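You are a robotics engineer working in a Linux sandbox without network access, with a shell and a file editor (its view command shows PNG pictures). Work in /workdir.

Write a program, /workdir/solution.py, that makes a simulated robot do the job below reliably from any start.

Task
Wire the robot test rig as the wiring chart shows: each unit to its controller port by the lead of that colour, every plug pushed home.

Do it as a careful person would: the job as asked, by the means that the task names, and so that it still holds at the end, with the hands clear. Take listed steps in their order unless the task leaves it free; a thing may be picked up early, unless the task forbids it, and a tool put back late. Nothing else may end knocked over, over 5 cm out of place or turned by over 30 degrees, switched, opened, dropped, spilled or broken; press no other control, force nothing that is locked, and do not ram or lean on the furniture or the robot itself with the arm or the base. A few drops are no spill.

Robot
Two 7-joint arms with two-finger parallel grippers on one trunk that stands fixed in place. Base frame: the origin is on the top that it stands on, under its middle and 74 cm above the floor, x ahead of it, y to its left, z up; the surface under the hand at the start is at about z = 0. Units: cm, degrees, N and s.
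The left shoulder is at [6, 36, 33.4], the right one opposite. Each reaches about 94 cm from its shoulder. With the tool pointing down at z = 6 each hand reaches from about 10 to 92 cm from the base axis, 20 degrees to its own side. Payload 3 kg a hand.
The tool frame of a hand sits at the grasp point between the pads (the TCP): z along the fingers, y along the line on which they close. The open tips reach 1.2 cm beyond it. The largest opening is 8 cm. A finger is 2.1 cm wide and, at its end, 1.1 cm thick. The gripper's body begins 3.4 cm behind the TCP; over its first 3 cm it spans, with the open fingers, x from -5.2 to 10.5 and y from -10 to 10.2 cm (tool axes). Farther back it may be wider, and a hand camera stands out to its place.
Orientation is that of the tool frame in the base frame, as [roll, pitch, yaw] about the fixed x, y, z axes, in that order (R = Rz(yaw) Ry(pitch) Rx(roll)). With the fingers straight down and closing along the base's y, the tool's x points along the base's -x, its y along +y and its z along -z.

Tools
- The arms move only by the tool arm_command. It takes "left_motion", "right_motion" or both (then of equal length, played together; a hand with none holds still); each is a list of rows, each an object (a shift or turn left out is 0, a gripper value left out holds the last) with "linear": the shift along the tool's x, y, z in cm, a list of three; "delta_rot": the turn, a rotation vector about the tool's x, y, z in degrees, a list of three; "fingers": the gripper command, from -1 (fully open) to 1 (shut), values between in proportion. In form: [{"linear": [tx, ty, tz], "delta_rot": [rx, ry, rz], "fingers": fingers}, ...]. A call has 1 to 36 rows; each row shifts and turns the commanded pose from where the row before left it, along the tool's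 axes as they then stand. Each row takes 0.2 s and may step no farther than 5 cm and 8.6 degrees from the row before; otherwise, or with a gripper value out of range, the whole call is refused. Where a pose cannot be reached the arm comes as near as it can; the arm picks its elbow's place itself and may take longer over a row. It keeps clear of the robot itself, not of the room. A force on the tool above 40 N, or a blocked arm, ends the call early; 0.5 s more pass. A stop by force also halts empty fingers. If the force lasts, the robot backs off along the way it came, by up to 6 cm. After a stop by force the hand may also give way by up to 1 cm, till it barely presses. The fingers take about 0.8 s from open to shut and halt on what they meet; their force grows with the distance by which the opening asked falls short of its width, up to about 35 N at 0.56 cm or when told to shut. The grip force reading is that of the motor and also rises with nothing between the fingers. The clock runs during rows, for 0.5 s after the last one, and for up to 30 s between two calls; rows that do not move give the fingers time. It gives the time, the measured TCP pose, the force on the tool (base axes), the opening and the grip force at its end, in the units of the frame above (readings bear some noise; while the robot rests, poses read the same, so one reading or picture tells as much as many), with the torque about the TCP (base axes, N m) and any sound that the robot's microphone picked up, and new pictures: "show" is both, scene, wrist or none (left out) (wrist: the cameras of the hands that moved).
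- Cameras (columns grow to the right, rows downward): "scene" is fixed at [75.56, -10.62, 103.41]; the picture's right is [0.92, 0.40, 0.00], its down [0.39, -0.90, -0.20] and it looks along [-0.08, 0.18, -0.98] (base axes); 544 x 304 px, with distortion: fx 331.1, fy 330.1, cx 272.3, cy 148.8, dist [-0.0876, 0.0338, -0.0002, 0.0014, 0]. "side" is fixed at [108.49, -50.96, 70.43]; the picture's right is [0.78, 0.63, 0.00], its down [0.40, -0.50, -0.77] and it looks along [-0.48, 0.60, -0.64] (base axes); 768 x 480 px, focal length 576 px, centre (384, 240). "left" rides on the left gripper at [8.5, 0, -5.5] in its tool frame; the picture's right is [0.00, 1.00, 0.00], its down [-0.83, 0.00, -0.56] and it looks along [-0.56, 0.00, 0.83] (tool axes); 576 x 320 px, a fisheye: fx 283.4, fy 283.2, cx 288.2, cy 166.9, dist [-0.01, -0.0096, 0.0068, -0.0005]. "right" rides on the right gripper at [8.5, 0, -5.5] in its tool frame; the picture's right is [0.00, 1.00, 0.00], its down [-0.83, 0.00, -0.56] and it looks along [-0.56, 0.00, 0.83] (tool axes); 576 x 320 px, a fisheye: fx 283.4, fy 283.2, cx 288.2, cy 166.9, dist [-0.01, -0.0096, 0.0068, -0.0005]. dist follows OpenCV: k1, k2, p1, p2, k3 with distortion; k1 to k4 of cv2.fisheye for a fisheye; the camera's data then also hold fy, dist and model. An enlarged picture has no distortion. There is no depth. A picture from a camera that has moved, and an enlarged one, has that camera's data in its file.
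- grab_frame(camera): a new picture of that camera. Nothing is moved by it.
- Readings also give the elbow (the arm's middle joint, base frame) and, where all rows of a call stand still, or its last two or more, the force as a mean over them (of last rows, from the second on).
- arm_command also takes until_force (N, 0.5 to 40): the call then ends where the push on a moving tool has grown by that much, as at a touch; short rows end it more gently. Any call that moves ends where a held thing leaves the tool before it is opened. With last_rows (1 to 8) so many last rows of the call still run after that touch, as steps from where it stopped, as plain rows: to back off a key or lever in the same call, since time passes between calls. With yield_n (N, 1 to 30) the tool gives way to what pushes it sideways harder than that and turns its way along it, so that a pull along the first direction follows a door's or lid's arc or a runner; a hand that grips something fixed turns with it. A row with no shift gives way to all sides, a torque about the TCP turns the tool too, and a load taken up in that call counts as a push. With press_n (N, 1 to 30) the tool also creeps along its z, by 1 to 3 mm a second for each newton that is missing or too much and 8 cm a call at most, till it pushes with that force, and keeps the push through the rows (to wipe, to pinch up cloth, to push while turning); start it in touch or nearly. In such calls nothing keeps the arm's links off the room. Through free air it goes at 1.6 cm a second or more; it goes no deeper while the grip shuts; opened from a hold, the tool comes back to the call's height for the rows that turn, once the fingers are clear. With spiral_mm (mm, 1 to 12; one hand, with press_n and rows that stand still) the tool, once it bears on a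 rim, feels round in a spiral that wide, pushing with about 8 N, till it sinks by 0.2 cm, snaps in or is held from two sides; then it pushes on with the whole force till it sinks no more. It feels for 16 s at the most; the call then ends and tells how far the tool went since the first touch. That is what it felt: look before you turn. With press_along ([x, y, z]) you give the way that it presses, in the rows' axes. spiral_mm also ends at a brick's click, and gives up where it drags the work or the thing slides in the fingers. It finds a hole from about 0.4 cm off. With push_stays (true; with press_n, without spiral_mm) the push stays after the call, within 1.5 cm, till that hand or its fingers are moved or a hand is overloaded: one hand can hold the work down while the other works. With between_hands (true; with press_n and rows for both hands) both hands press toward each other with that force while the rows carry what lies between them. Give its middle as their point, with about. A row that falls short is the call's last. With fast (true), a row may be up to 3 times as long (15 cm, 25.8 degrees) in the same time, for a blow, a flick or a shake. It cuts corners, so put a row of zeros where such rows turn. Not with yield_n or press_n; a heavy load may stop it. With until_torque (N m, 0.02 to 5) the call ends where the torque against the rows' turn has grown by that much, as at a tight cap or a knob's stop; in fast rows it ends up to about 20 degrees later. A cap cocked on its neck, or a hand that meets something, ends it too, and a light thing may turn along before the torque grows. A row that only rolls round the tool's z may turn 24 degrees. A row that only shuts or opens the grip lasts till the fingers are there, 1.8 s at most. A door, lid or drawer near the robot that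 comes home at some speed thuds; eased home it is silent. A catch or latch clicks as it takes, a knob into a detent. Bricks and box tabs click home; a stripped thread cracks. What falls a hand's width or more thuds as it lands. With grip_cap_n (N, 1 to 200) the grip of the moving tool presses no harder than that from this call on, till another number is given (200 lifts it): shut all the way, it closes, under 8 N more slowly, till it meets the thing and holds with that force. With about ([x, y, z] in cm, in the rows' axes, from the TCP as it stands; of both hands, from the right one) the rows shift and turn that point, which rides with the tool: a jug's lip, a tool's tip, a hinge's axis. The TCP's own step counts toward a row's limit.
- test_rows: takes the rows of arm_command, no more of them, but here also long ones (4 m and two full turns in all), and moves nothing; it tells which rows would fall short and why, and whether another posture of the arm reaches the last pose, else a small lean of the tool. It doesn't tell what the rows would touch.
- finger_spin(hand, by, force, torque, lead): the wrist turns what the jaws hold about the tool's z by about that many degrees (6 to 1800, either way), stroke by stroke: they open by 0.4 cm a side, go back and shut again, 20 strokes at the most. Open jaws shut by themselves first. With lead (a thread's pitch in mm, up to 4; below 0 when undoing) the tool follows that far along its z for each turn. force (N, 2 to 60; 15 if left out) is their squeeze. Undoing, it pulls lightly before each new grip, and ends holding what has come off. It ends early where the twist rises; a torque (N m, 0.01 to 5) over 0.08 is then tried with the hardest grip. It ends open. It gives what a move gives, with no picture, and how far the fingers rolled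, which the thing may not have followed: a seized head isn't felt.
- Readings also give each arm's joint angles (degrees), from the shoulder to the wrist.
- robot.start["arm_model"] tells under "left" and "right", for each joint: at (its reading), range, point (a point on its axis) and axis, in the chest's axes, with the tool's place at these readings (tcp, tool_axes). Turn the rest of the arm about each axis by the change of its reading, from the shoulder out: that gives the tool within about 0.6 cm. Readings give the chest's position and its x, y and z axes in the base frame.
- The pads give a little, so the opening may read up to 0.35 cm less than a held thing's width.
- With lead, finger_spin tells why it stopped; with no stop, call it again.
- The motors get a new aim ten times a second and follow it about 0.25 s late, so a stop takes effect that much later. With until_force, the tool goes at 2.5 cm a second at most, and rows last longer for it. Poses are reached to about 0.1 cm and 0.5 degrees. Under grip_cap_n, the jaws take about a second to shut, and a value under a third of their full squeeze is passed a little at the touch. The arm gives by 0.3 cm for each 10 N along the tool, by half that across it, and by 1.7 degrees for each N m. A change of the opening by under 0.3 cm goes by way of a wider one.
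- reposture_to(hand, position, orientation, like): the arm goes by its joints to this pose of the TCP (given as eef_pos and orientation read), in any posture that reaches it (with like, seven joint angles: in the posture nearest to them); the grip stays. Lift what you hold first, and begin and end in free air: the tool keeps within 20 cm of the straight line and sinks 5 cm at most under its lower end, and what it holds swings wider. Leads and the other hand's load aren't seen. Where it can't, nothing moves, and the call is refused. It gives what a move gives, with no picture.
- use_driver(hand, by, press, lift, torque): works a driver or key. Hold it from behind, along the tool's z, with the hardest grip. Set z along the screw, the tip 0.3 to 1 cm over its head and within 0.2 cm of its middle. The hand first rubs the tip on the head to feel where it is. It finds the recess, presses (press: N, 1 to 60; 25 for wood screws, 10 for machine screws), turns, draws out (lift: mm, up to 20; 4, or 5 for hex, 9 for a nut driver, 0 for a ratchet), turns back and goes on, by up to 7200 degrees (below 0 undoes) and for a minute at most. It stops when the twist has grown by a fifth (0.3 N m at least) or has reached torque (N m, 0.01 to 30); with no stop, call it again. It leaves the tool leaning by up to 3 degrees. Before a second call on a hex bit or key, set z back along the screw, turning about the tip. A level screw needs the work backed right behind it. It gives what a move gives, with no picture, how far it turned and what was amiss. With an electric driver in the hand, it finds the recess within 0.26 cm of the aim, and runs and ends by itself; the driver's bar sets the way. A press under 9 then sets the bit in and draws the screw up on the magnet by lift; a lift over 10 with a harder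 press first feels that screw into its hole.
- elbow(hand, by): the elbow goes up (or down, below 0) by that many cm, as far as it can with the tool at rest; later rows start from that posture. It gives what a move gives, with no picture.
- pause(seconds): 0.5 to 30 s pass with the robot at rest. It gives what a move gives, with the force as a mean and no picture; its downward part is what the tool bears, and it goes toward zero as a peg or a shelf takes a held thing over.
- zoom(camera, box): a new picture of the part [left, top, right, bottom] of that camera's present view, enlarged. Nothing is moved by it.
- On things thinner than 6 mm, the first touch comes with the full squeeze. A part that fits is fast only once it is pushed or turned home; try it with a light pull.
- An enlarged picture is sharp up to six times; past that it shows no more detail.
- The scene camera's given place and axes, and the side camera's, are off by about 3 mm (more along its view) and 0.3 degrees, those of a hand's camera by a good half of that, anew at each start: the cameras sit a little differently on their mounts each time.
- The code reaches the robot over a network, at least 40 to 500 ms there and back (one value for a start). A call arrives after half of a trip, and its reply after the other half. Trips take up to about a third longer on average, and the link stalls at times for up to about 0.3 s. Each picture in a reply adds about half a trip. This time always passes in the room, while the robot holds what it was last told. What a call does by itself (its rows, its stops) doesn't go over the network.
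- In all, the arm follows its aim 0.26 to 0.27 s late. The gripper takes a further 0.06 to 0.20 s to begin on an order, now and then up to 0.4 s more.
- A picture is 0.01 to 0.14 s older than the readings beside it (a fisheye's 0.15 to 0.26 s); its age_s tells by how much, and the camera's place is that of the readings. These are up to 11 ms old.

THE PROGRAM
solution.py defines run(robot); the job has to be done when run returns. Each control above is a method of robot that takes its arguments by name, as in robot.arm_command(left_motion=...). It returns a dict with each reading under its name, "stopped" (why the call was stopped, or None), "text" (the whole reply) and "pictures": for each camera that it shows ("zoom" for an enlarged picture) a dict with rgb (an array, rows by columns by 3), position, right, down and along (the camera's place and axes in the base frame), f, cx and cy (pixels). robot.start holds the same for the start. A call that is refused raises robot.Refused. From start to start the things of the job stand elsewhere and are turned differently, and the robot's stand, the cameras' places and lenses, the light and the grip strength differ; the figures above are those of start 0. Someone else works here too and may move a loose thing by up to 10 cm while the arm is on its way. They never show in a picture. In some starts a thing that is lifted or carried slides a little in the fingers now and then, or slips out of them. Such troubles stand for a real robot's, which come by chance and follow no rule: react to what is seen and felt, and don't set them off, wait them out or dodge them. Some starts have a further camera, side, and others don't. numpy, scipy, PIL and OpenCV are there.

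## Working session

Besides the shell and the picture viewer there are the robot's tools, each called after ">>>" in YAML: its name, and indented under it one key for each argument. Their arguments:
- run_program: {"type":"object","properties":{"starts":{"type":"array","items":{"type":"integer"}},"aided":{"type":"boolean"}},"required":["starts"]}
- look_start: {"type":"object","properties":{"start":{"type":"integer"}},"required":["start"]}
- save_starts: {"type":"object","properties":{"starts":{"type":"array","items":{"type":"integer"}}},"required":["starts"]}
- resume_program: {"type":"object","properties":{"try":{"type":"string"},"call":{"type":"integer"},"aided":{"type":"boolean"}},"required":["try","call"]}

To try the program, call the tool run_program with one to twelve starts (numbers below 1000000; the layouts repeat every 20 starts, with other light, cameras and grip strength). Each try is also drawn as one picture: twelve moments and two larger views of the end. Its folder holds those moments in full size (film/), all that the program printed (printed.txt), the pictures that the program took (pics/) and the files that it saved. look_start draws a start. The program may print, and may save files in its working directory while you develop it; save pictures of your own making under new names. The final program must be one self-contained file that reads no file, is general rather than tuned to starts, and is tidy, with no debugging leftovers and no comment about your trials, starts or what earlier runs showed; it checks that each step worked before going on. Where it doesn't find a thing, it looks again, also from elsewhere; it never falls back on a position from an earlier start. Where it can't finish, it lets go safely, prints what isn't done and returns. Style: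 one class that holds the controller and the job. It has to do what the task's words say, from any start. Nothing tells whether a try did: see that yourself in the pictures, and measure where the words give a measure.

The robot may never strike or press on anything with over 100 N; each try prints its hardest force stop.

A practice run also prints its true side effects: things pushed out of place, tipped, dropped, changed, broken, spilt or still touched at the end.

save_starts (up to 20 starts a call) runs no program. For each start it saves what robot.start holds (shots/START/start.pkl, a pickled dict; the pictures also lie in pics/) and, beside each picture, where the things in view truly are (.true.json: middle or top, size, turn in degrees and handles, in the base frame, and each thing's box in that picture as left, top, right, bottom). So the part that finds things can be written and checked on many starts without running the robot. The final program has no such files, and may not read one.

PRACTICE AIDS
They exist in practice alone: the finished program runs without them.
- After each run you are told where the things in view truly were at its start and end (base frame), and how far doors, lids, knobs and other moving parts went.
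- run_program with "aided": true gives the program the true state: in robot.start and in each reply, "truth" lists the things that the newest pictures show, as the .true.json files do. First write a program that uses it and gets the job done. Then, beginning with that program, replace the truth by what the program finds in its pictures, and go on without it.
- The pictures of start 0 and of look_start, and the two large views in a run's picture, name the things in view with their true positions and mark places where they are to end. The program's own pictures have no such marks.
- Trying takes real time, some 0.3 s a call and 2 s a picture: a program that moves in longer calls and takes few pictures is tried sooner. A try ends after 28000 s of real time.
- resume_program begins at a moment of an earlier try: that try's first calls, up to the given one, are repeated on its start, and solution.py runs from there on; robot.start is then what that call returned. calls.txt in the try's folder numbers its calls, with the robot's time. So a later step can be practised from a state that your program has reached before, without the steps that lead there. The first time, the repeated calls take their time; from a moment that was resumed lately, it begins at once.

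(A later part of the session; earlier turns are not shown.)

View /workdir/tmp/m.jpg

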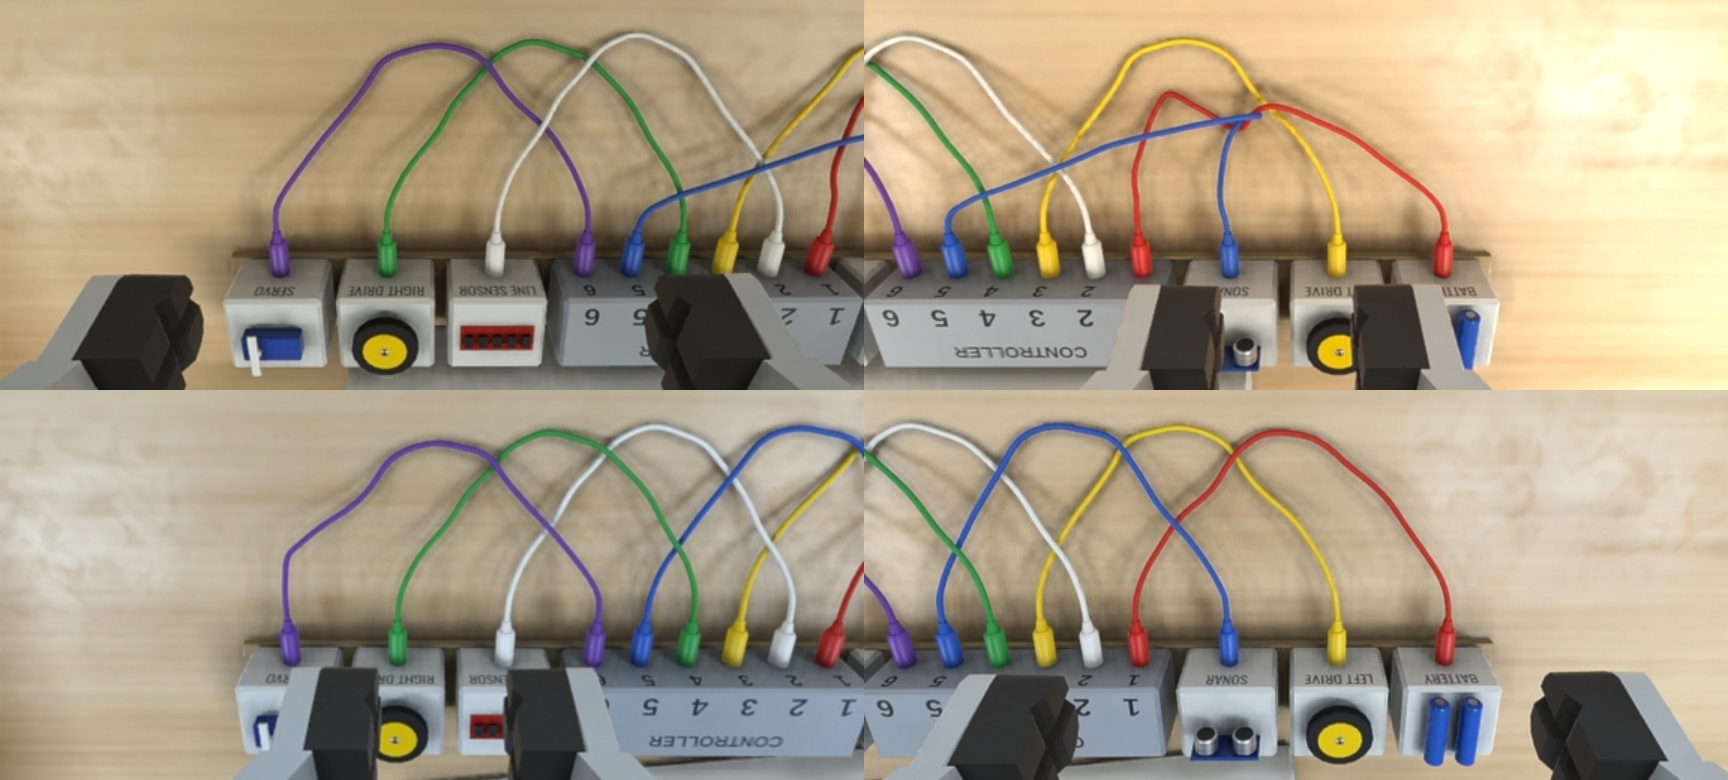

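```bash
cd /workdir && cat build.sh && ls -la . src tmp && wc -l src/*.py
```

```text
#!/bin/bash
# ./build.sh [devfile...]
cd /workdir
cat src/[0-9]*.py > solution.py
for f in "$@"; do cat src/$f >> solution.py; done
python3 -m py_compile solution.py && wc -l solution.py
.:
total 92
drwxr-xr-x  9 agent agent  4096 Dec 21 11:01 .
drwxr-xr-x 22 root  root   4096 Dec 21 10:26 ..
drwxr-xr-x  2 agent agent  4096 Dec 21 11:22 __pycache__
-rwxr-xr-x  1 agent agent   187 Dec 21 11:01 build.sh
drwxr-xr-x  2 agent agent  4096 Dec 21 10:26 pics
drwxr-xr-x 34 agent agent  4096 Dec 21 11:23 runs
drwxr-xr-x 22 agent agent  4096 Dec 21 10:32 shots
-rw-r--r--  1 agent agent 48531 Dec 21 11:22 solution.py
drwxr-xr-x  2 agent agent  4096 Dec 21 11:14 src
drwxr-xr-x  3 agent agent  4096 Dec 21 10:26 start0
drwxr-xr-x  2 agent agent  4096 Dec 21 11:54 tmp

src:
total 76
drwxr-xr-x 2 agent agent  4096 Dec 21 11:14 .
drwxr-xr-x 9 agent agent  4096 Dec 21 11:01 ..
-rw-r--r-- 1 agent agent  2419 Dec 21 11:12 00_head.py
-rw-r--r-- 1 agent agent  6639 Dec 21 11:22 10_motion.py
-rw-r--r-- 1 agent agent  2598 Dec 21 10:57 20_camera.py
-rw-r--r-- 1 agent agent  8275 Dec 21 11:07 30_rig.py
-rw-r--r-- 1 agent agent  9931 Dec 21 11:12 40_leads.py
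-rw-r--r-- 1 agent agent 11907 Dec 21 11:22 50_handle.py
-rw-r--r-- 1 agent agent  3223 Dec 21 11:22 60_job.py
-rw-r--r-- 1 agent agent  3321 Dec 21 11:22 dev.py
-rw-r--r-- 1 agent agent  1195 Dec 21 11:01 x1.py
-rw-r--r-- 1 agent agent   218 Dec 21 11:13 x2.py

tmp:
total 6120
drwxr-xr-x 2 agent agent   4096 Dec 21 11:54 .
drwxr-xr-x 9 agent agent   4096 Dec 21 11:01 ..
-rw-r--r-- 1 agent agent 847590 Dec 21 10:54 a.png
-rw-r--r-- 1 agent agent 576486 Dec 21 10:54 b.png
-rw-r--r-- 1 agent agent   1770 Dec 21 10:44 base.py
-rw-r--r-- 1 agent agent   2164 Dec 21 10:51 base2.py
-rw-r--r-- 1 agent agent   1427 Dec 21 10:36 cam.py
-rw-r--r-- 1 agent agent   1127 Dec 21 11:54 ev.py
-rw-r--r-- 1 agent agent    500 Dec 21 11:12 fv.py
-rw-r--r-- 1 agent agent   1074 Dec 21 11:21 hv.py
-rw-r--r-- 1 agent agent   2372 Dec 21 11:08 lm.py
-rw-r--r-- 1 agent agent 294129 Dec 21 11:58 m.jpg
-rw-r--r-- 1 agent agent 451472 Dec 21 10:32 m_left_0.jpg
-rw-r--r-- 1 agent agent 310209 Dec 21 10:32 m_left_1.jpg
-rw-r--r-- 1 agent agent 456161 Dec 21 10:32 m_right_0.jpg
-rw-r--r-- 1 agent agent 311966 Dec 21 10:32 m_right_1.jpg
-rw-r--r-- 1 agent agent 534216 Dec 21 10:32 m_scene_0.jpg
-rw-r--r-- 1 agent agent 364485 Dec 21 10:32 m_scene_1.jpg
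-rw-r--r-- 1 agent agent 596728 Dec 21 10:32 m_side_0.jpg
-rw-r--r-- 1 agent agent 618446 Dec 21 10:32 m_side_1.jpg
-rw-r--r-- 1 agent agent 614086 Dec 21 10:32 m_side_2.jpg
-rw-r--r-- 1 agent agent 214402 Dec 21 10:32 m_side_3.jpg
-rwxr-xr-x 1 agent agent    154 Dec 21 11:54 mm.sh
-rw-r--r-- 1 agent agent    712 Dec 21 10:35 mo.py
-rw-r--r-- 1 agent agent   1122 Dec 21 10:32 mont.py
-rw-r--r-- 1 agent agent   1061 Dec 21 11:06 off.py
-rw-r--r-- 1 agent agent    727 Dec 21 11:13 t.py
   53 src/00_head.py
  142 src/10_motion.py
   53 src/20_camera.py
  144 src/30_rig.py
  158 src/40_leads.py
  206 src/50_handle.py
   71 src/60_job.py
   54 src/dev.py
   24 src/x1.py
    8 src/x2.py
  913 total
```

```bash
cd /workdir && cat src/00_head.py src/10_motion.py src/20_camera.py
```

```text
"""Wires the robot test rig: reads the chart, then plugs each lead into its unit and its port.

Places are in the rig's frame, in cm: the origin lies on the table under the middle of the
controller's front, x points out of the sockets, y along the row and z up. A hand's pose is
[x, y, z, heading, tilt]. The heading is the bearing of the camera's side of the hand, and a
positive tilt leans the hand toward that side. A plug is held with its cable under the camera,
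so its heading is the bearing of its cable, and its place is the front of its body.
"""
import cv2
import numpy as np
from scipy.ndimage import distance_transform_edt, map_coordinates, maximum_filter
from scipy.optimize import least_squares, minimize
from scipy.spatial.transform import Rotation

HANDS = ("left", "right")
SIDE = {"left": 1, "right": -1}
UP = np.array([0.0, 0.0, 1.0])
RISE = np.array([0.0, 0.0, 1.0, 0.0, 0.0])

# The arms. HULL holds points on the underside of the gripper's body and camera, in tool axes.
SHOULDER = {"left": np.array([6.0, 36.0, 33.4]), "right": np.array([6.0, -36.0, 33.4])}
HULL = np.array([(x, y, -3.4) for x in (-3.2, 0, 3.2) for y in np.linspace(-10.2, 10.2, 15)]
                + [(x, y, z) for x, z in ((-5.2, -3.4), (7.0, -4.8), (9.6, -4.8), (10.5, -6.0))
                   for y in np.linspace(-3, 3, 5)])
CARRY_Z = 7.0
OPENING = 2.3

# The rig and its chart.
SOCKET_NAMES = ("battery", "left drive", "sonar", "port 1", "port 2", "port 3", "port 4",
                "port 5", "port 6", "line sensor", "right drive", "servo")
SOCKET_Y = np.array([-30.9, -22.8, -15.0, -8.5, -5.1, -1.7, 1.7, 5.1, 8.5, 15.0, 22.8, 30.9])
PORTS = range(3, 9)
SOCKET_Z = 2.8
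WHEEL = np.array([-2.9, 22.8, 7.05])
CHART_DOTS = np.array([-18.3, -13.7, -9.1, -5.27, -3.16, -1.05, 1.05, 3.16, 5.27, 9.1, 13.7, 18.3])
CHART_DOT_Z = 17.8
CHART_SLOPE = np.array([-0.5, 0.0, 0.866])

# The leads. HUES gives each colour as (log blue/red, log green/red), relative to the table's.
HUES = {"red": (-0.8, -0.92), "yellow": (-0.8, 0.03), "green": (0.53, 0.92),
        "blue": (1.3, 0.5), "purple": (0.7, -0.3), "white": (0.35, 0.13)}
COLOURS = tuple(HUES)
PIN = {"red": 1.0, "yellow": 1.0, "green": 1.0, "blue": 1.4, "purple": 1.4, "white": 1.4}
PLUG_RADIUS = 0.65
PLUG_LENGTH = 3.6
CABLE_LENGTH = 34.0

# The map of the table in front of the rig.
TABLE_EDGE = 31.7
CELL = 0.1
MAP_CORNER = np.array([0.0, -52.0])
MAP_SHAPE = (400, 1040)


class Trouble(Exception):
    """A step did not go as planned; the job looks again and goes on."""


class RigWiring:
    """The controller of both arms and the wiring job."""

    def __init__(self, robot):
        self.robot = robot
        self.reading = robot.start
        self.origin = np.zeros(3)
        self.axes = np.eye(3)
        self.mount = {hand: np.zeros(6) for hand in HANDS}
        self.aim = {hand: self.measured_frame(hand) for hand in HANDS}
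        self.wiring = {}
        self.plugged = set()
        self.chance = np.random.default_rng(0)

    # ------------------------------------------------------------------ poses and motion

    @staticmethod
    def bearing(degrees):
        return np.array([np.cos(np.radians(degrees)), np.sin(np.radians(degrees)), 0.0])

    @staticmethod
    def tool_axes(pose):
        return Rotation.from_euler("ZYX", [pose[3], pose[4], 180], degrees=True).as_matrix()

    @staticmethod
    def unwrap(hand, heading):
        """The heading on the turn that this hand's wrist can make."""
        middle = 70 * SIDE[hand]
        return (heading - middle + 180) % 360 - 180 + middle

    def measured_frame(self, hand):
        turn = Rotation.from_euler("xyz", self.reading[hand + "_orientation"], degrees=True)
        return np.array(self.reading[hand + "_eef_pos"], float), turn.as_matrix()

    def to_rig(self, frame):
        return self.axes.T @ (frame[0] - self.origin), self.axes.T @ frame[1]

    def pose(self, hand):
        """The pose that the hand is commanded to hold."""
        position, axes = self.to_rig(self.aim[hand])
        heading, tilt, _ = Rotation.from_matrix(axes).as_euler("ZYX", degrees=True)
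        return np.array([*position, self.unwrap(hand, heading), tilt])

    def rows(self, hand, poses):
        position, axes = self.aim[hand]
        rows = []
        for pose in poses:
            there, turned = self.origin + self.axes @ pose[:3], self.axes @ self.tool_axes(pose)
            turn = Rotation.from_matrix(axes.T @ turned).as_rotvec(degrees=True)
            rows.append({"linear": (axes.T @ (there - position)).tolist(), "delta_rot": turn.tolist()})
            position, axes = there, turned
        return rows

    def path(self, hand, way, step):
        """Poses through the waypoints of way, each no farther than a row may go."""
        here, poses = self.pose(hand), []
        for there in np.atleast_2d(np.array(way, float)):
            shift = there - here
            count = int(np.ceil(max(np.linalg.norm(shift[:3]) / step, np.linalg.norm(shift[3:]) / 7.5, 0.1)))
            poses += [here + shift * (i + 1) / count for i in range(count)]
            here = there
        return poses

    def move(self, ways, step=4.0, opening=None, settle=1, touch=False, **options):
        """Leads each hand of ways through its waypoints; opening (cm) is set at the outset.

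        With touch, the move may end early by force, and tells whether it did.
        """
        paths = {hand: self.path(hand, way, step) for hand, way in ways.items()}
        count = max(map(len, paths.values())) + settle
        for first in range(0, count, 36):
            motion = {}
            for hand, poses in paths.items():
                part = [poses[min(i, len(poses) - 1)] for i in range(first, min(first + 36, count))]
                motion[hand + "_motion"] = self.rows(hand, part)
                if opening is not None:
                    motion[hand + "_motion"][0]["fingers"] = 1 - opening / 4
                self.aim[hand] = (self.origin + self.axes @ part[-1][:3], self.axes @ self.tool_axes(part[-1]))
            self.reading = self.robot.arm_command(**motion, **options)
            for hand in ways:
                self.follow(hand, bool(self.reading["stopped"]) or "press_n" in options)
            if self.reading["stopped"]:
                if touch:
                    return True
                raise Trouble(self.reading["stopped"])
        return False

    def follow(self, hand, fully):
        """Keeps the record of the commanded pose in step with the readings."""
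        (position, axes), (there, turned) = self.aim[hand], self.measured_frame(hand)
        turn = Rotation.from_matrix(turned @ axes.T).as_rotvec()
        if self.force(hand) > 4 and not fully:
            return
        if fully or np.linalg.norm(there - position) > 0.35 or np.linalg.norm(turn) > 0.015:
            self.aim[hand] = (there, turned)
        else:
            self.aim[hand] = (position + 0.25 * (there - position), Rotation.from_rotvec(0.25 * turn).as_matrix() @ axes)

    def force(self, hand):
        return np.linalg.norm(self.reading[hand + "_force"])

    def here(self, hand):
        """The measured place and axes of the hand."""
        return self.to_rig(self.measured_frame(hand))

    def settle_at(self, hand, pose, **options):
        """Goes to a pose and takes out most of the error with which the arm arrives."""
        self.move({hand: pose}, settle=2, **options)
        for _ in range(2):
            miss = pose[:3] - self.here(hand)[0]
            if np.linalg.norm(miss) < 0.12:
                return
            self.move({hand: self.pose(hand) + [*miss, 0, 0]}, settle=2)

    def heights(self, points):
        """How high the rig, its plugs and the chart may stand at these points."""
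        x, y = points[..., 0], points[..., 1]
        height = np.where((x < 0.5) & (abs(y) < 35.5), 5.9, 0.0)
        height = np.where((x < -0.8) & (abs(y) > 10.5) & (abs(y) < 35.5), 8.0, height)
        for socket in self.plugged:
            height = np.maximum(height, 3.5 * ((x < 4.5) & (abs(y - SOCKET_Y[socket]) < 1.2)))
        return np.maximum(height, np.minimum(1.73 * (-6 - x), 28) * (abs(y) < 30))

    def fits(self, hand, poses):
        """Whether the arm reaches each pose with room to spare, and the hand stays off the rig."""
        poses = np.atleast_2d(poses)
        axes = Rotation.from_euler("ZYX", np.column_stack([poses[:, 3:], np.full(len(poses), 180)]),
                                   degrees=True).as_matrix()
        hull = poses[:, None, :3] + HULL @ axes.transpose(0, 2, 1)
        clear = (hull[..., 2] > self.heights(hull) + 0.3).all(1)
        fingers = axes[:, :, 2] @ self.axes.T
        arm = self.origin + poses[:, :3] @ self.axes.T - 20.7 * fingers - SHOULDER[hand]
        along = (arm * fingers).sum(1)
        stretch = np.hypot(np.sqrt((arm ** 2).sum(1) - along ** 2) - 8.8, along)
        twist = SIDE[hand] * (poses[:, 3] - 1.3 * np.degrees(np.arctan2(arm[:, 1], arm[:, 0])))
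        return clear & (stretch < 68) & (twist > -27) & (twist < 280)

    # ------------------------------------------------------------------ pictures

    def view(self, hand, picture):
        """A hand camera's picture with its place in the rig's frame, mounting error taken out."""
        axes = np.column_stack([picture["right"], picture["down"], picture["along"]])
        position = np.array(picture["position"]) + axes @ self.mount[hand][:3]
        axes = axes @ Rotation.from_rotvec(self.mount[hand][3:], degrees=True).as_matrix()
        position, axes = self.to_rig((position, axes))
        return {**picture, "hand": hand, "raw": picture, "eye": position, "axes": axes}

    def frame(self, hand):
        return self.view(hand, self.robot.grab_frame(camera=hand)["pictures"][hand])

    def zoom(self, hand, box):
        return self.view(hand, self.robot.zoom(camera=hand, box=list(box))["pictures"]["zoom"])

    @staticmethod
    def project(view, points):
        x, y, z = np.moveaxis((points - view["eye"]) @ view["axes"], -1, 0)
        if view.get("model") == "fisheye":
            radius = np.maximum(np.hypot(x, y), 1e-9)
            angle = np.arctan2(radius, z)
            scale = angle * np.polyval([*view["dist"][::-1], 1], angle ** 2) / radius
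        else:
            scale = 1 / np.maximum(z, 1e-3)
        return np.stack([view["cx"] + view["f"] * x * scale,
                         view["cy"] + view.get("fy", view["f"]) * y * scale], -1)

    def sample(self, view, points):
        """The picture's colours at a two-dimensional array of points; black outside of it."""
        pixels = self.project(view, points).astype(np.float32)
        return cv2.remap(view["rgb"].astype(np.float32), pixels, None, cv2.INTER_LINEAR)

    @staticmethod
    def grid(origin, first, first_steps, second, second_steps):
        return (np.asarray(origin, float) + np.multiply.outer(first_steps, first)[:, None]
                + np.multiply.outer(second_steps, second)[None])

    @staticmethod
    def ring(inner, outer, cell):
        """A kernel that takes the mean between two radii."""
        steps = np.arange(-np.ceil(outer / cell), np.ceil(outer / cell) + 1) * cell
        radius = np.hypot(*np.meshgrid(steps, steps))
        kernel = ((radius >= inner) & (radius <= outer)).astype(np.float32)
        return kernel / kernel.sum()

    @staticmethod
    def hue(rgb):
        """(log blue/red, log green/red, log brightness) of each pixel."""
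        log = np.log(rgb + 8.0)
        return np.stack([log[..., 2] - log[..., 0], log[..., 1] - log[..., 0],
                         np.log(rgb.max(-1) + 8.0)], -1).astype(np.float32)
```

```bash
cd /workdir && cat src/30_rig.py src/40_leads.py
```

```text
    # ------------------------------------------------------------------ the rig and its chart

    def set_frame(self, x, y, yaw):
        self.origin = np.array([x, y, 0.0])
        self.axes = Rotation.from_euler("z", yaw, degrees=True).as_matrix()

    def find_wheels(self, views):
        """The rig's x, y and yaw from its two yellow wheels in black tyres, or None."""
        cell = 0.2
        points = self.grid([15, -50, WHEEL[2]], [1, 0, 0], np.arange(0, 55, cell),
                           [0, 1, 0], np.arange(0, 120, cell))
        score = np.zeros(points.shape[:2], np.float32)
        for view in views:
            rgb = self.sample(view, points)
            table = np.median(self.hue(view["rgb"][40:180, 140:440].astype(np.float32)), (0, 1))
            blue, green, light = np.moveaxis(self.hue(rgb) - table, -1, 0)
            yellow = ((blue < -0.4) & (abs(green) < 0.3) & (light > -0.6)).astype(np.float32)
            black = ((light < -0.7) & rgb.any(-1)).astype(np.float32)
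            score = np.maximum(score, cv2.filter2D(yellow, -1, self.ring(0, 1.4, cell))
                               * cv2.filter2D(black, -1, self.ring(1.6, 2.3, cell)))
        peaks = (score == maximum_filter(score, 21)) & (score > 0.2)
        found = list(zip(points[peaks], score[peaks]))
        pairs = [(p + q, a, b) for a, p in found for b, q in found
                 if abs(np.linalg.norm(b - a) - 2 * WHEEL[1]) < 1.5 and b[1] - a[1] > 35]
        if not pairs:
            return None
        _, right, left = max(pairs, key=lambda pair: pair[0])
        yaw = np.degrees(np.arctan2(right[0] - left[0], left[1] - right[1]))
        return (*((left + right) / 2 - WHEEL[0] * self.bearing(yaw))[:2], yaw)

    def find_sockets(self, view, reach):
        """Where the picture shows each socket's mouth, within reach of its expected place."""
        cell, found = 0.025, []
        steps = np.arange(-reach - 0.6, reach + 0.6, cell)
        margin = int(0.6 / cell)
        for index, y in enumerate(SOCKET_Y):
            points = self.grid([0, y, SOCKET_Z], [0, 1, 0], steps, UP, steps)
            sight = view["eye"] - [0, y, SOCKET_Z]
            rgb = self.sample(view, points)
            if not rgb.any(-1).all() or sight[0] < 0.4 * np.linalg.norm(sight):
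                continue
            blue = np.log(rgb[..., 2] + 8)
            dark = np.maximum(*(cv2.filter2D(blue, -1, self.ring(r + 0.08, r + 0.26, cell))
                                - cv2.filter2D(blue, -1, self.ring(0, r, cell)) for r in (0.2, 0.3)))
            dark = dark[margin:-margin, margin:-margin]
            at = np.add(np.unravel_index(dark.argmax(), dark.shape), margin)
            around = blue[self.ring_mask(blue.shape, at, 0.42 / cell, 0.58 / cell)]
            if dark.max() > max(0.15, 3 * around.std()) and margin < at.min() and at.max() < len(steps) - margin - 1:
                found.append((index, self.project(view, points[tuple(at)])))
        return found

    @staticmethod
    def ring_mask(shape, middle, inner, outer):
        radius = np.hypot(*(np.indices(shape) - np.reshape(middle, (2, 1, 1))))
        return (radius >= inner) & (radius <= outer)

    def calibrate(self, views):
        """Fits the rig's place and both cameras' mounting errors to the sockets in the views."""
        def apply(values):
            self.set_frame(*values[:3])
            self.mount = {"left": values[3:9], "right": values[9:15]}

        def misses(values):
            apply(values)
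            result = [values[3:] / np.tile([0.2] * 3 + [0.2] * 3, 2)]
            for view, found in sightings:
                view = self.view(view["hand"], view["raw"])
                for index, pixel in found:
                    result.append((self.project(view, np.array([0, SOCKET_Y[index], SOCKET_Z])) - pixel) / 0.6)
            return np.concatenate(result)

        yaw = np.degrees(np.arctan2(self.axes[1, 0], self.axes[0, 0]))
        values = np.array([*self.origin[:2], yaw, *self.mount["left"], *self.mount["right"]])
        for reach in (0.9, 0.3):
            sightings = [(view, self.find_sockets(self.view(view["hand"], view["raw"]), reach)) for view in views]
            values = least_squares(misses, values, loss="soft_l1", f_scale=2.0).x
            apply(values)
        counts = [sum(len(found) for view, found in sightings if view["hand"] == hand) for hand in HANDS]
        return min(counts) >= 6 and np.median(abs(misses(values)[12:])) < 1.5

    def find_rig(self):
        """Turns both cameras toward the sockets and fixes the rig's frame."""
        for x, y in ((62, 7), (56, 0), (66, 14), (60, -6)):
            self.set_frame(0, 0, 0)
            self.move({hand: [x, y + 21 * SIDE[hand], 30, 0, -5] for hand in HANDS}, opening=8, settle=2)
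            place = self.find_wheels([self.frame(hand) for hand in HANDS])
            if place is None:
                continue
            self.set_frame(*place)
            views = []
            for out, z, heading, tilt in ((8, 25, 0, 0), (5, 13, 28, 0), (4, 10, 0, 12), (5, 13, -28, 0)):
                self.move({hand: [out, (18 if hand == "left" else -16) + 0.15 * heading, z, heading, tilt]
                           for hand in HANDS}, settle=2)
                views += [self.zoom(hand, (158, 60, 418, 230)) for hand in HANDS]
            if self.calibrate(views):
                return
        raise Trouble("the rig was not found")

    def read_dots(self, view):
        """The colour of the chart's dot for each socket, or None where they are not all clear."""
        cell = 0.15
        best = (0.0, None)
        paper = np.median(self.hue(self.sample(view, self.grid(
            [-12, 0, 4], [0, 1, 0], np.arange(-8, 8, 0.5), CHART_SLOPE, np.arange(2, 12, 0.5)))), (0, 1))
        inks = np.array([(-1.0, -1.1), (-1.2, -0.15), (0.15, 0.9), (1.2, 0.5), (0.35, -0.55)])
        inks /= np.linalg.norm(inks, axis=1, keepdims=True)
        across, upward = np.arange(-34, 34, cell), np.arange(-6, 6, cell)
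        for yaw in np.arange(-16, 17, 2.0):
            turn = Rotation.from_euler("z", yaw, degrees=True).as_matrix()
            for x in np.arange(-32, -11, 1.0):
                points = self.grid([x, 0, CHART_DOT_Z], turn[:, 1], across, turn @ CHART_SLOPE, upward)
                tint = (self.hue(self.sample(view, points)) - paper)[..., :2]
                inked = np.clip((np.linalg.norm(tint, axis=-1) - 0.2) / 0.3, 0, 1).astype(np.float32)
                dots = cv2.filter2D(inked, -1, self.ring(0, 0.45, cell))
                ends = dots * (1 - np.roll(dots, -9, 1)) * np.minimum(2 * np.roll(dots, 8, 1), 1)
                offsets = np.round(CHART_DOTS / cell).astype(int)
                total = sum(np.roll(ends, -offset, 0) for offset in offsets)[offsets[-1]:offsets[0]]
                if total.max() > best[0]:
                    i, j = np.unravel_index(total.argmax(), total.shape)
                    spots = cv2.blur(tint, (3, 3))[i + offsets[-1] + offsets, j]
                    best = (total.max(), spots)
        if best[1] is None:
            return None
        colours = [COLOURS[np.argmax(inks @ spot)] if np.linalg.norm(spot) > 0.25 else "white" for spot in best[1]]
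        ports = sorted(colours[i] for i in PORTS)
        units = sorted(colour for i, colour in enumerate(colours) if i not in PORTS)
        return colours if ports == units == sorted(COLOURS) else None

    def read_chart(self):
        """Reads which two sockets each lead joins."""
        hand = "left" if self.origin[1] > 0 else "right"
        other = "right" if hand == "left" else "left"
        for x, y, z, tilt in ((6, 0, 27, 25), (6, 5, 27, 25), (6, -5, 27, 25), (3, 0, 29, 28)):
            self.move({other: self.rest(other), hand: [self.pose(hand) + 6 * np.eye(5)[2], [x, y, z, 0, tilt]]}, settle=2)
            colours = self.read_dots(self.zoom(hand, (110, 60, 466, 320)))
            if colours:
                self.wiring = {colour: [i for i in range(12) if colours[i] == colour] for colour in COLOURS}
                return
        raise Trouble("the chart could not be read")

    def rest(self, hand):
        """Where a hand waits, out of the other one's way."""
        return np.array([6, 48 * SIDE[hand] - self.origin[1] / 2, 30, 0, -10])

    # ------------------------------------------------------------------ the leads on the table

    @staticmethod
    def colour_shares(tint):
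        """For each lead colour, how fully each pixel has it; tint is its hue less the table's."""
        def distance(colour, least, most):
            hue = np.array(HUES[colour], np.float32)
            amount = np.clip(tint[..., :2] @ hue / (hue @ hue), least, most)
            return np.linalg.norm(tint[..., :2] - amount[..., None] * hue, axis=-1)

        plain = distance("white", -0.3, 1.1)
        distances = {colour: distance(colour, 0.85, 2.0) for colour in COLOURS if colour != "white"}
        nearest = np.min(list(distances.values()), 0)
        share = np.clip(0.5 + 1.5 * (plain - nearest) / (plain + nearest), 0, 1) * (tint[..., 2] > -1.4)
        shares = {colour: share * (distances[colour] == nearest) for colour in distances}
        shares["white"] = np.clip(tint[..., 0] / HUES["white"][0] * 2 - 0.5, 0, 1) * (plain < 0.15) * (tint[..., 2] > -0.7)
        return shares

    def draw_map(self, views):
        """For each colour, where on the table the views show it; each place from its nearest view."""
        points = self.grid([*MAP_CORNER, 0.45], [CELL, 0, 0], np.arange(MAP_SHAPE[0]),
                           [0, CELL, 0], np.arange(MAP_SHAPE[1]))
        layers = {colour: np.zeros(MAP_SHAPE, np.float32) for colour in COLOURS}
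        nearest = np.full(MAP_SHAPE, np.inf)
        for view in views:
            rgb = self.sample(view, points)
            seen = cv2.erode(rgb.any(-1).astype(np.uint8), np.ones((3, 3))) > 0
            table = seen & (points[..., 0] < TABLE_EDGE)
            tint = self.hue(rgb)
            tint -= np.median(tint[table], 0)
            shares = self.colour_shares(tint)
            coloured = cv2.dilate(sum(shares[colour] for colour in COLOURS if colour != "white"), np.ones((3, 3)))
            # White is told from glare on the table by being bluer and lighter than its surroundings.
            shares["white"] = 1 - coloured
            for measure, least, span in ((tint[..., 0], 0.08, 0.1), (np.log(rgb[..., 2] + 8), 0.03, 0.1)):
                measure = np.where(table & (coloured < 0.3), measure - np.median(measure[table]), 0)
                local = cv2.medianBlur(np.clip(128 + 100 * measure, 0, 255).astype(np.uint8), 45) / 100 - 1.28
                shares["white"] *= np.clip((measure - local - least) / span, 0, 1)
            distance = np.linalg.norm(points - view["eye"], axis=-1)
            better = seen & (distance < nearest)
            nearest[better] = distance[better]
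            for colour, share in shares.items():
                layers[colour][better] = share[better]
        return layers

    @staticmethod
    def at(layer, points):
        cells = np.moveaxis((points[..., :2] - MAP_CORNER) / CELL, -1, 0)
        return map_coordinates(layer, cells, order=1)

    def around(self, places, along, across):
        """The points that lie so far along and across each of the places [x, y, heading]."""
        places = np.asarray(places, float)
        ahead = np.exp(1j * np.radians(places[..., 2:3]))
        points = places[..., 0:1] + 1j * places[..., 1:2] + ahead * np.add.outer(along, 1j * np.array(across)).ravel()
        return np.stack([points.real, points.imag], -1)

    def find_plugs(self, layers, colour):
        """The places [x, y, heading] of the loose plugs of a colour, the clearest first."""
        own = cv2.GaussianBlur(layers[colour], (0, 0), 0.8)
        hidden = np.max([layers[other] for other in COLOURS if other != colour], 0)
        shown = np.maximum(own, 0.45 * cv2.dilate(hidden, np.ones((3, 3))))

        def likeness(places):
            def mean(layer, along, across):
                return self.at(layer, self.around(places, along, across)).mean(-1)
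            body = np.arange(0.15, 2.5, 0.2)
            tail = np.min([mean(shown, [s], np.array([-0.2, -0.1, 0, 0.1, 0.2]) * (s - 3)) for s in (4.2, 5.0)], 0)
            return (1.5 * mean(shown, body, [-0.52, -0.4, 0, 0.4, 0.52]) + 0.3 * mean(shown, np.arange(2.7, 4.2, 0.2), [-0.1, 0.1])
                    - 0.35 * mean(own, body, [-0.8, 0.8]) - 0.35 * mean(own, [-0.2, -0.4], [-0.5, -0.2, 0.2, 0.5])
                    - 0.3 * mean(own, [3.1, 3.4, 3.7], [-0.6, 0.6]) - 0.5 * np.maximum(1 - 8 * tail, 0)) / 1.8

        thick = cv2.filter2D(own, -1, self.ring(0, 0.65, CELL))
        thick[int(TABLE_EDGE / CELL):] = 0
        plugs = []
        for cell in np.argwhere((thick == maximum_filter(thick, 9)) & (thick > 0.5))[:200]:
            x, y = MAP_CORNER + cell * CELL
            places = np.array([[x - s * np.cos(a), y - s * np.sin(a), np.degrees(a)]
                               for a in np.radians(np.arange(-180, 180, 10)) for s in (0.65, 1.25, 1.85)])
            scores = likeness(places)
            if scores.max() > 0.45:
                place = places[scores.argmax()]
                fit = minimize(lambda p: -likeness(p), place, method="Nelder-Mead", options={
                    "initial_simplex": place + np.vstack([np.zeros(3), np.diag([0.2, 0.2, 6])]), "xatol": 0.05, "fatol": 0.002})
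                plugs.append((-fit.fun, fit.x))
        found = []
        for score, place in sorted(plugs, key=lambda plug: -plug[0]):
            middle = self.around(place, [1.25], [0])
            seated = any(np.linalg.norm(middle - [0, SOCKET_Y[socket]]) < 2.2 and place[0] < 0.6 for socket in self.plugged)
            apart = all(np.linalg.norm(middle - self.around(other, [1.25], [0])) > 1.1 for other in found)
            if score > 0.6 and apart and not seated:
                found.append(place); self.scores = getattr(self, "scores", []) + [round(score, 2)]
        return found

    def trace(self, layers, colour, plug):
        """Follows a plug's cable: places [x, y, heading] every half centimetre from the plug's front."""
        own = cv2.GaussianBlur(layers[colour], (0, 0), 1.2)
        hidden = cv2.dilate(np.max([layers[other] for other in COLOURS if other != colour], 0), np.ones((3, 3)))
        shown = np.maximum(own, 0.4 * hidden)
        turns = np.arange(-21, 22, 3.5)
        paths = np.column_stack([self.around(plug, np.arange(0, 3.6, 0.5), [0]), np.full(8, plug[2])])[None]
        scores = np.zeros(1)
        for _ in range(int(CABLE_LENGTH * 2)):
            ends = paths[:, None, -1] + np.outer(turns, [0, 0, 1])
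            steps = self.around(ends, [0.25, 0.5], [0])
            ends[..., :2] = steps[..., 1, :]
            totals = (scores[:, None] + self.at(shown, steps).mean(-1) - 0.25 * (turns / 15) ** 2).ravel()
            order = np.argsort(-totals)
            ends = ends.reshape(-1, 3)
            _, first = np.unique(np.round(ends[order] / [0.15, 0.15, 7]), axis=0, return_index=True)
            keep = order[np.sort(first)[:150]]
            paths, scores = np.concatenate([paths[keep // len(turns)], ends[keep, None]], 1), totals[keep]
        support = np.cumsum(self.at(shown, paths[0]) - 0.3)
        return paths[0][:max(support.argmax() + 1, 8)]

    def survey(self, attempt=0):
        """Maps the table with both hands' cameras; from another place at each attempt."""
        x, y = ((19, 20), (15, 23), (21, 17), (12, 19))[attempt % 4]
        self.move({hand: [x, y * SIDE[hand], 30, 0, -12] for hand in HANDS}, settle=2)
        return self.draw_map([self.zoom(hand, (125, 0, 451, 240)) for hand in HANDS])

    def fit_plug(self, view, front, axes, spans):
        """The place and pitch of a plug near front, by its edges; its cable runs along axes' x.

        spans tells how far to search along, across and above it (cm) and in pitch (degrees).
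        Gives the plug's front, its pitch and how well the edges show.
        """
        image = cv2.GaussianBlur(np.log(view["rgb"].astype(np.float32) + 12), (0, 0), 1.2)
        eye = (view["eye"] - front) @ axes
        roll = np.arctan2(eye[1], eye[2])
        rims = ((0.0, 0.65, np.linspace(-45, 45, 19)), (2.5, 0.65, np.r_[-130:-79:7, 81:131:7]),
                (3.6, 0.28, np.r_[-130:-79:25, 80:131:25]))
        edges = [(s, r, a) for s, r, angles in rims for a in angles]
        edges += [(s, 0.4 - 0.15 * (s - 2.8), a) for s in np.linspace(3.25, 3.55, 3) for a in (-90, 90)]
        s, radius, angle = np.transpose(edges)
        outward = np.column_stack([0 * s, np.sin(np.radians(angle) + roll), np.cos(np.radians(angle) + roll)])
        model = np.outer(s, [1, 0, 0]) + radius[:, None] * outward
        normals = self.project(view, front + (model + 0.01 * outward) @ axes.T) - self.project(view, front + model @ axes.T)
        normals /= np.linalg.norm(normals, axis=1, keepdims=True)

        def sharpness(trials, width):
            pitch = Rotation.from_euler("y", trials[:, 3:], degrees=True).as_matrix()
            points = trials[:, None, :3] + [1.5, 0, 0] + (model - [1.5, 0, 0]) @ pitch.transpose(0, 2, 1)
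            pixels = self.project(view, front + points @ axes.T)
            inner, outer = (cv2.remap(image, (pixels + side * width * normals).astype(np.float32), None, cv2.INTER_LINEAR)
                            for side in (-1, 1))
            return np.tanh(np.linalg.norm(outer - inner, axis=-1) / 0.5).mean(1)

        scale = view["f"] / np.linalg.norm(eye)
        best, spans = np.zeros((1, 4)), np.array(spans, float)
        for shrink, count, keep in ((1, 30000, 40), (0.15, 20000, 20), (0.05, 10000, 5), (0.02, 5000, 1)):
            trials = best[self.chance.integers(len(best), size=count)] + self.chance.uniform(-1, 1, (count, 4)) * spans * shrink
            scores = sharpness(trials, max(1.5, 0.05 * scale * shrink ** 0.5))
            best = trials[np.argsort(-scores)[:keep]]
        shift, pitch = best[0, :3], best[0, 3]
        shift = shift + 1.5 * np.array([1 - np.cos(np.radians(pitch)), 0, np.sin(np.radians(pitch))])
        return front + axes @ shift, pitch, scores.max()
```

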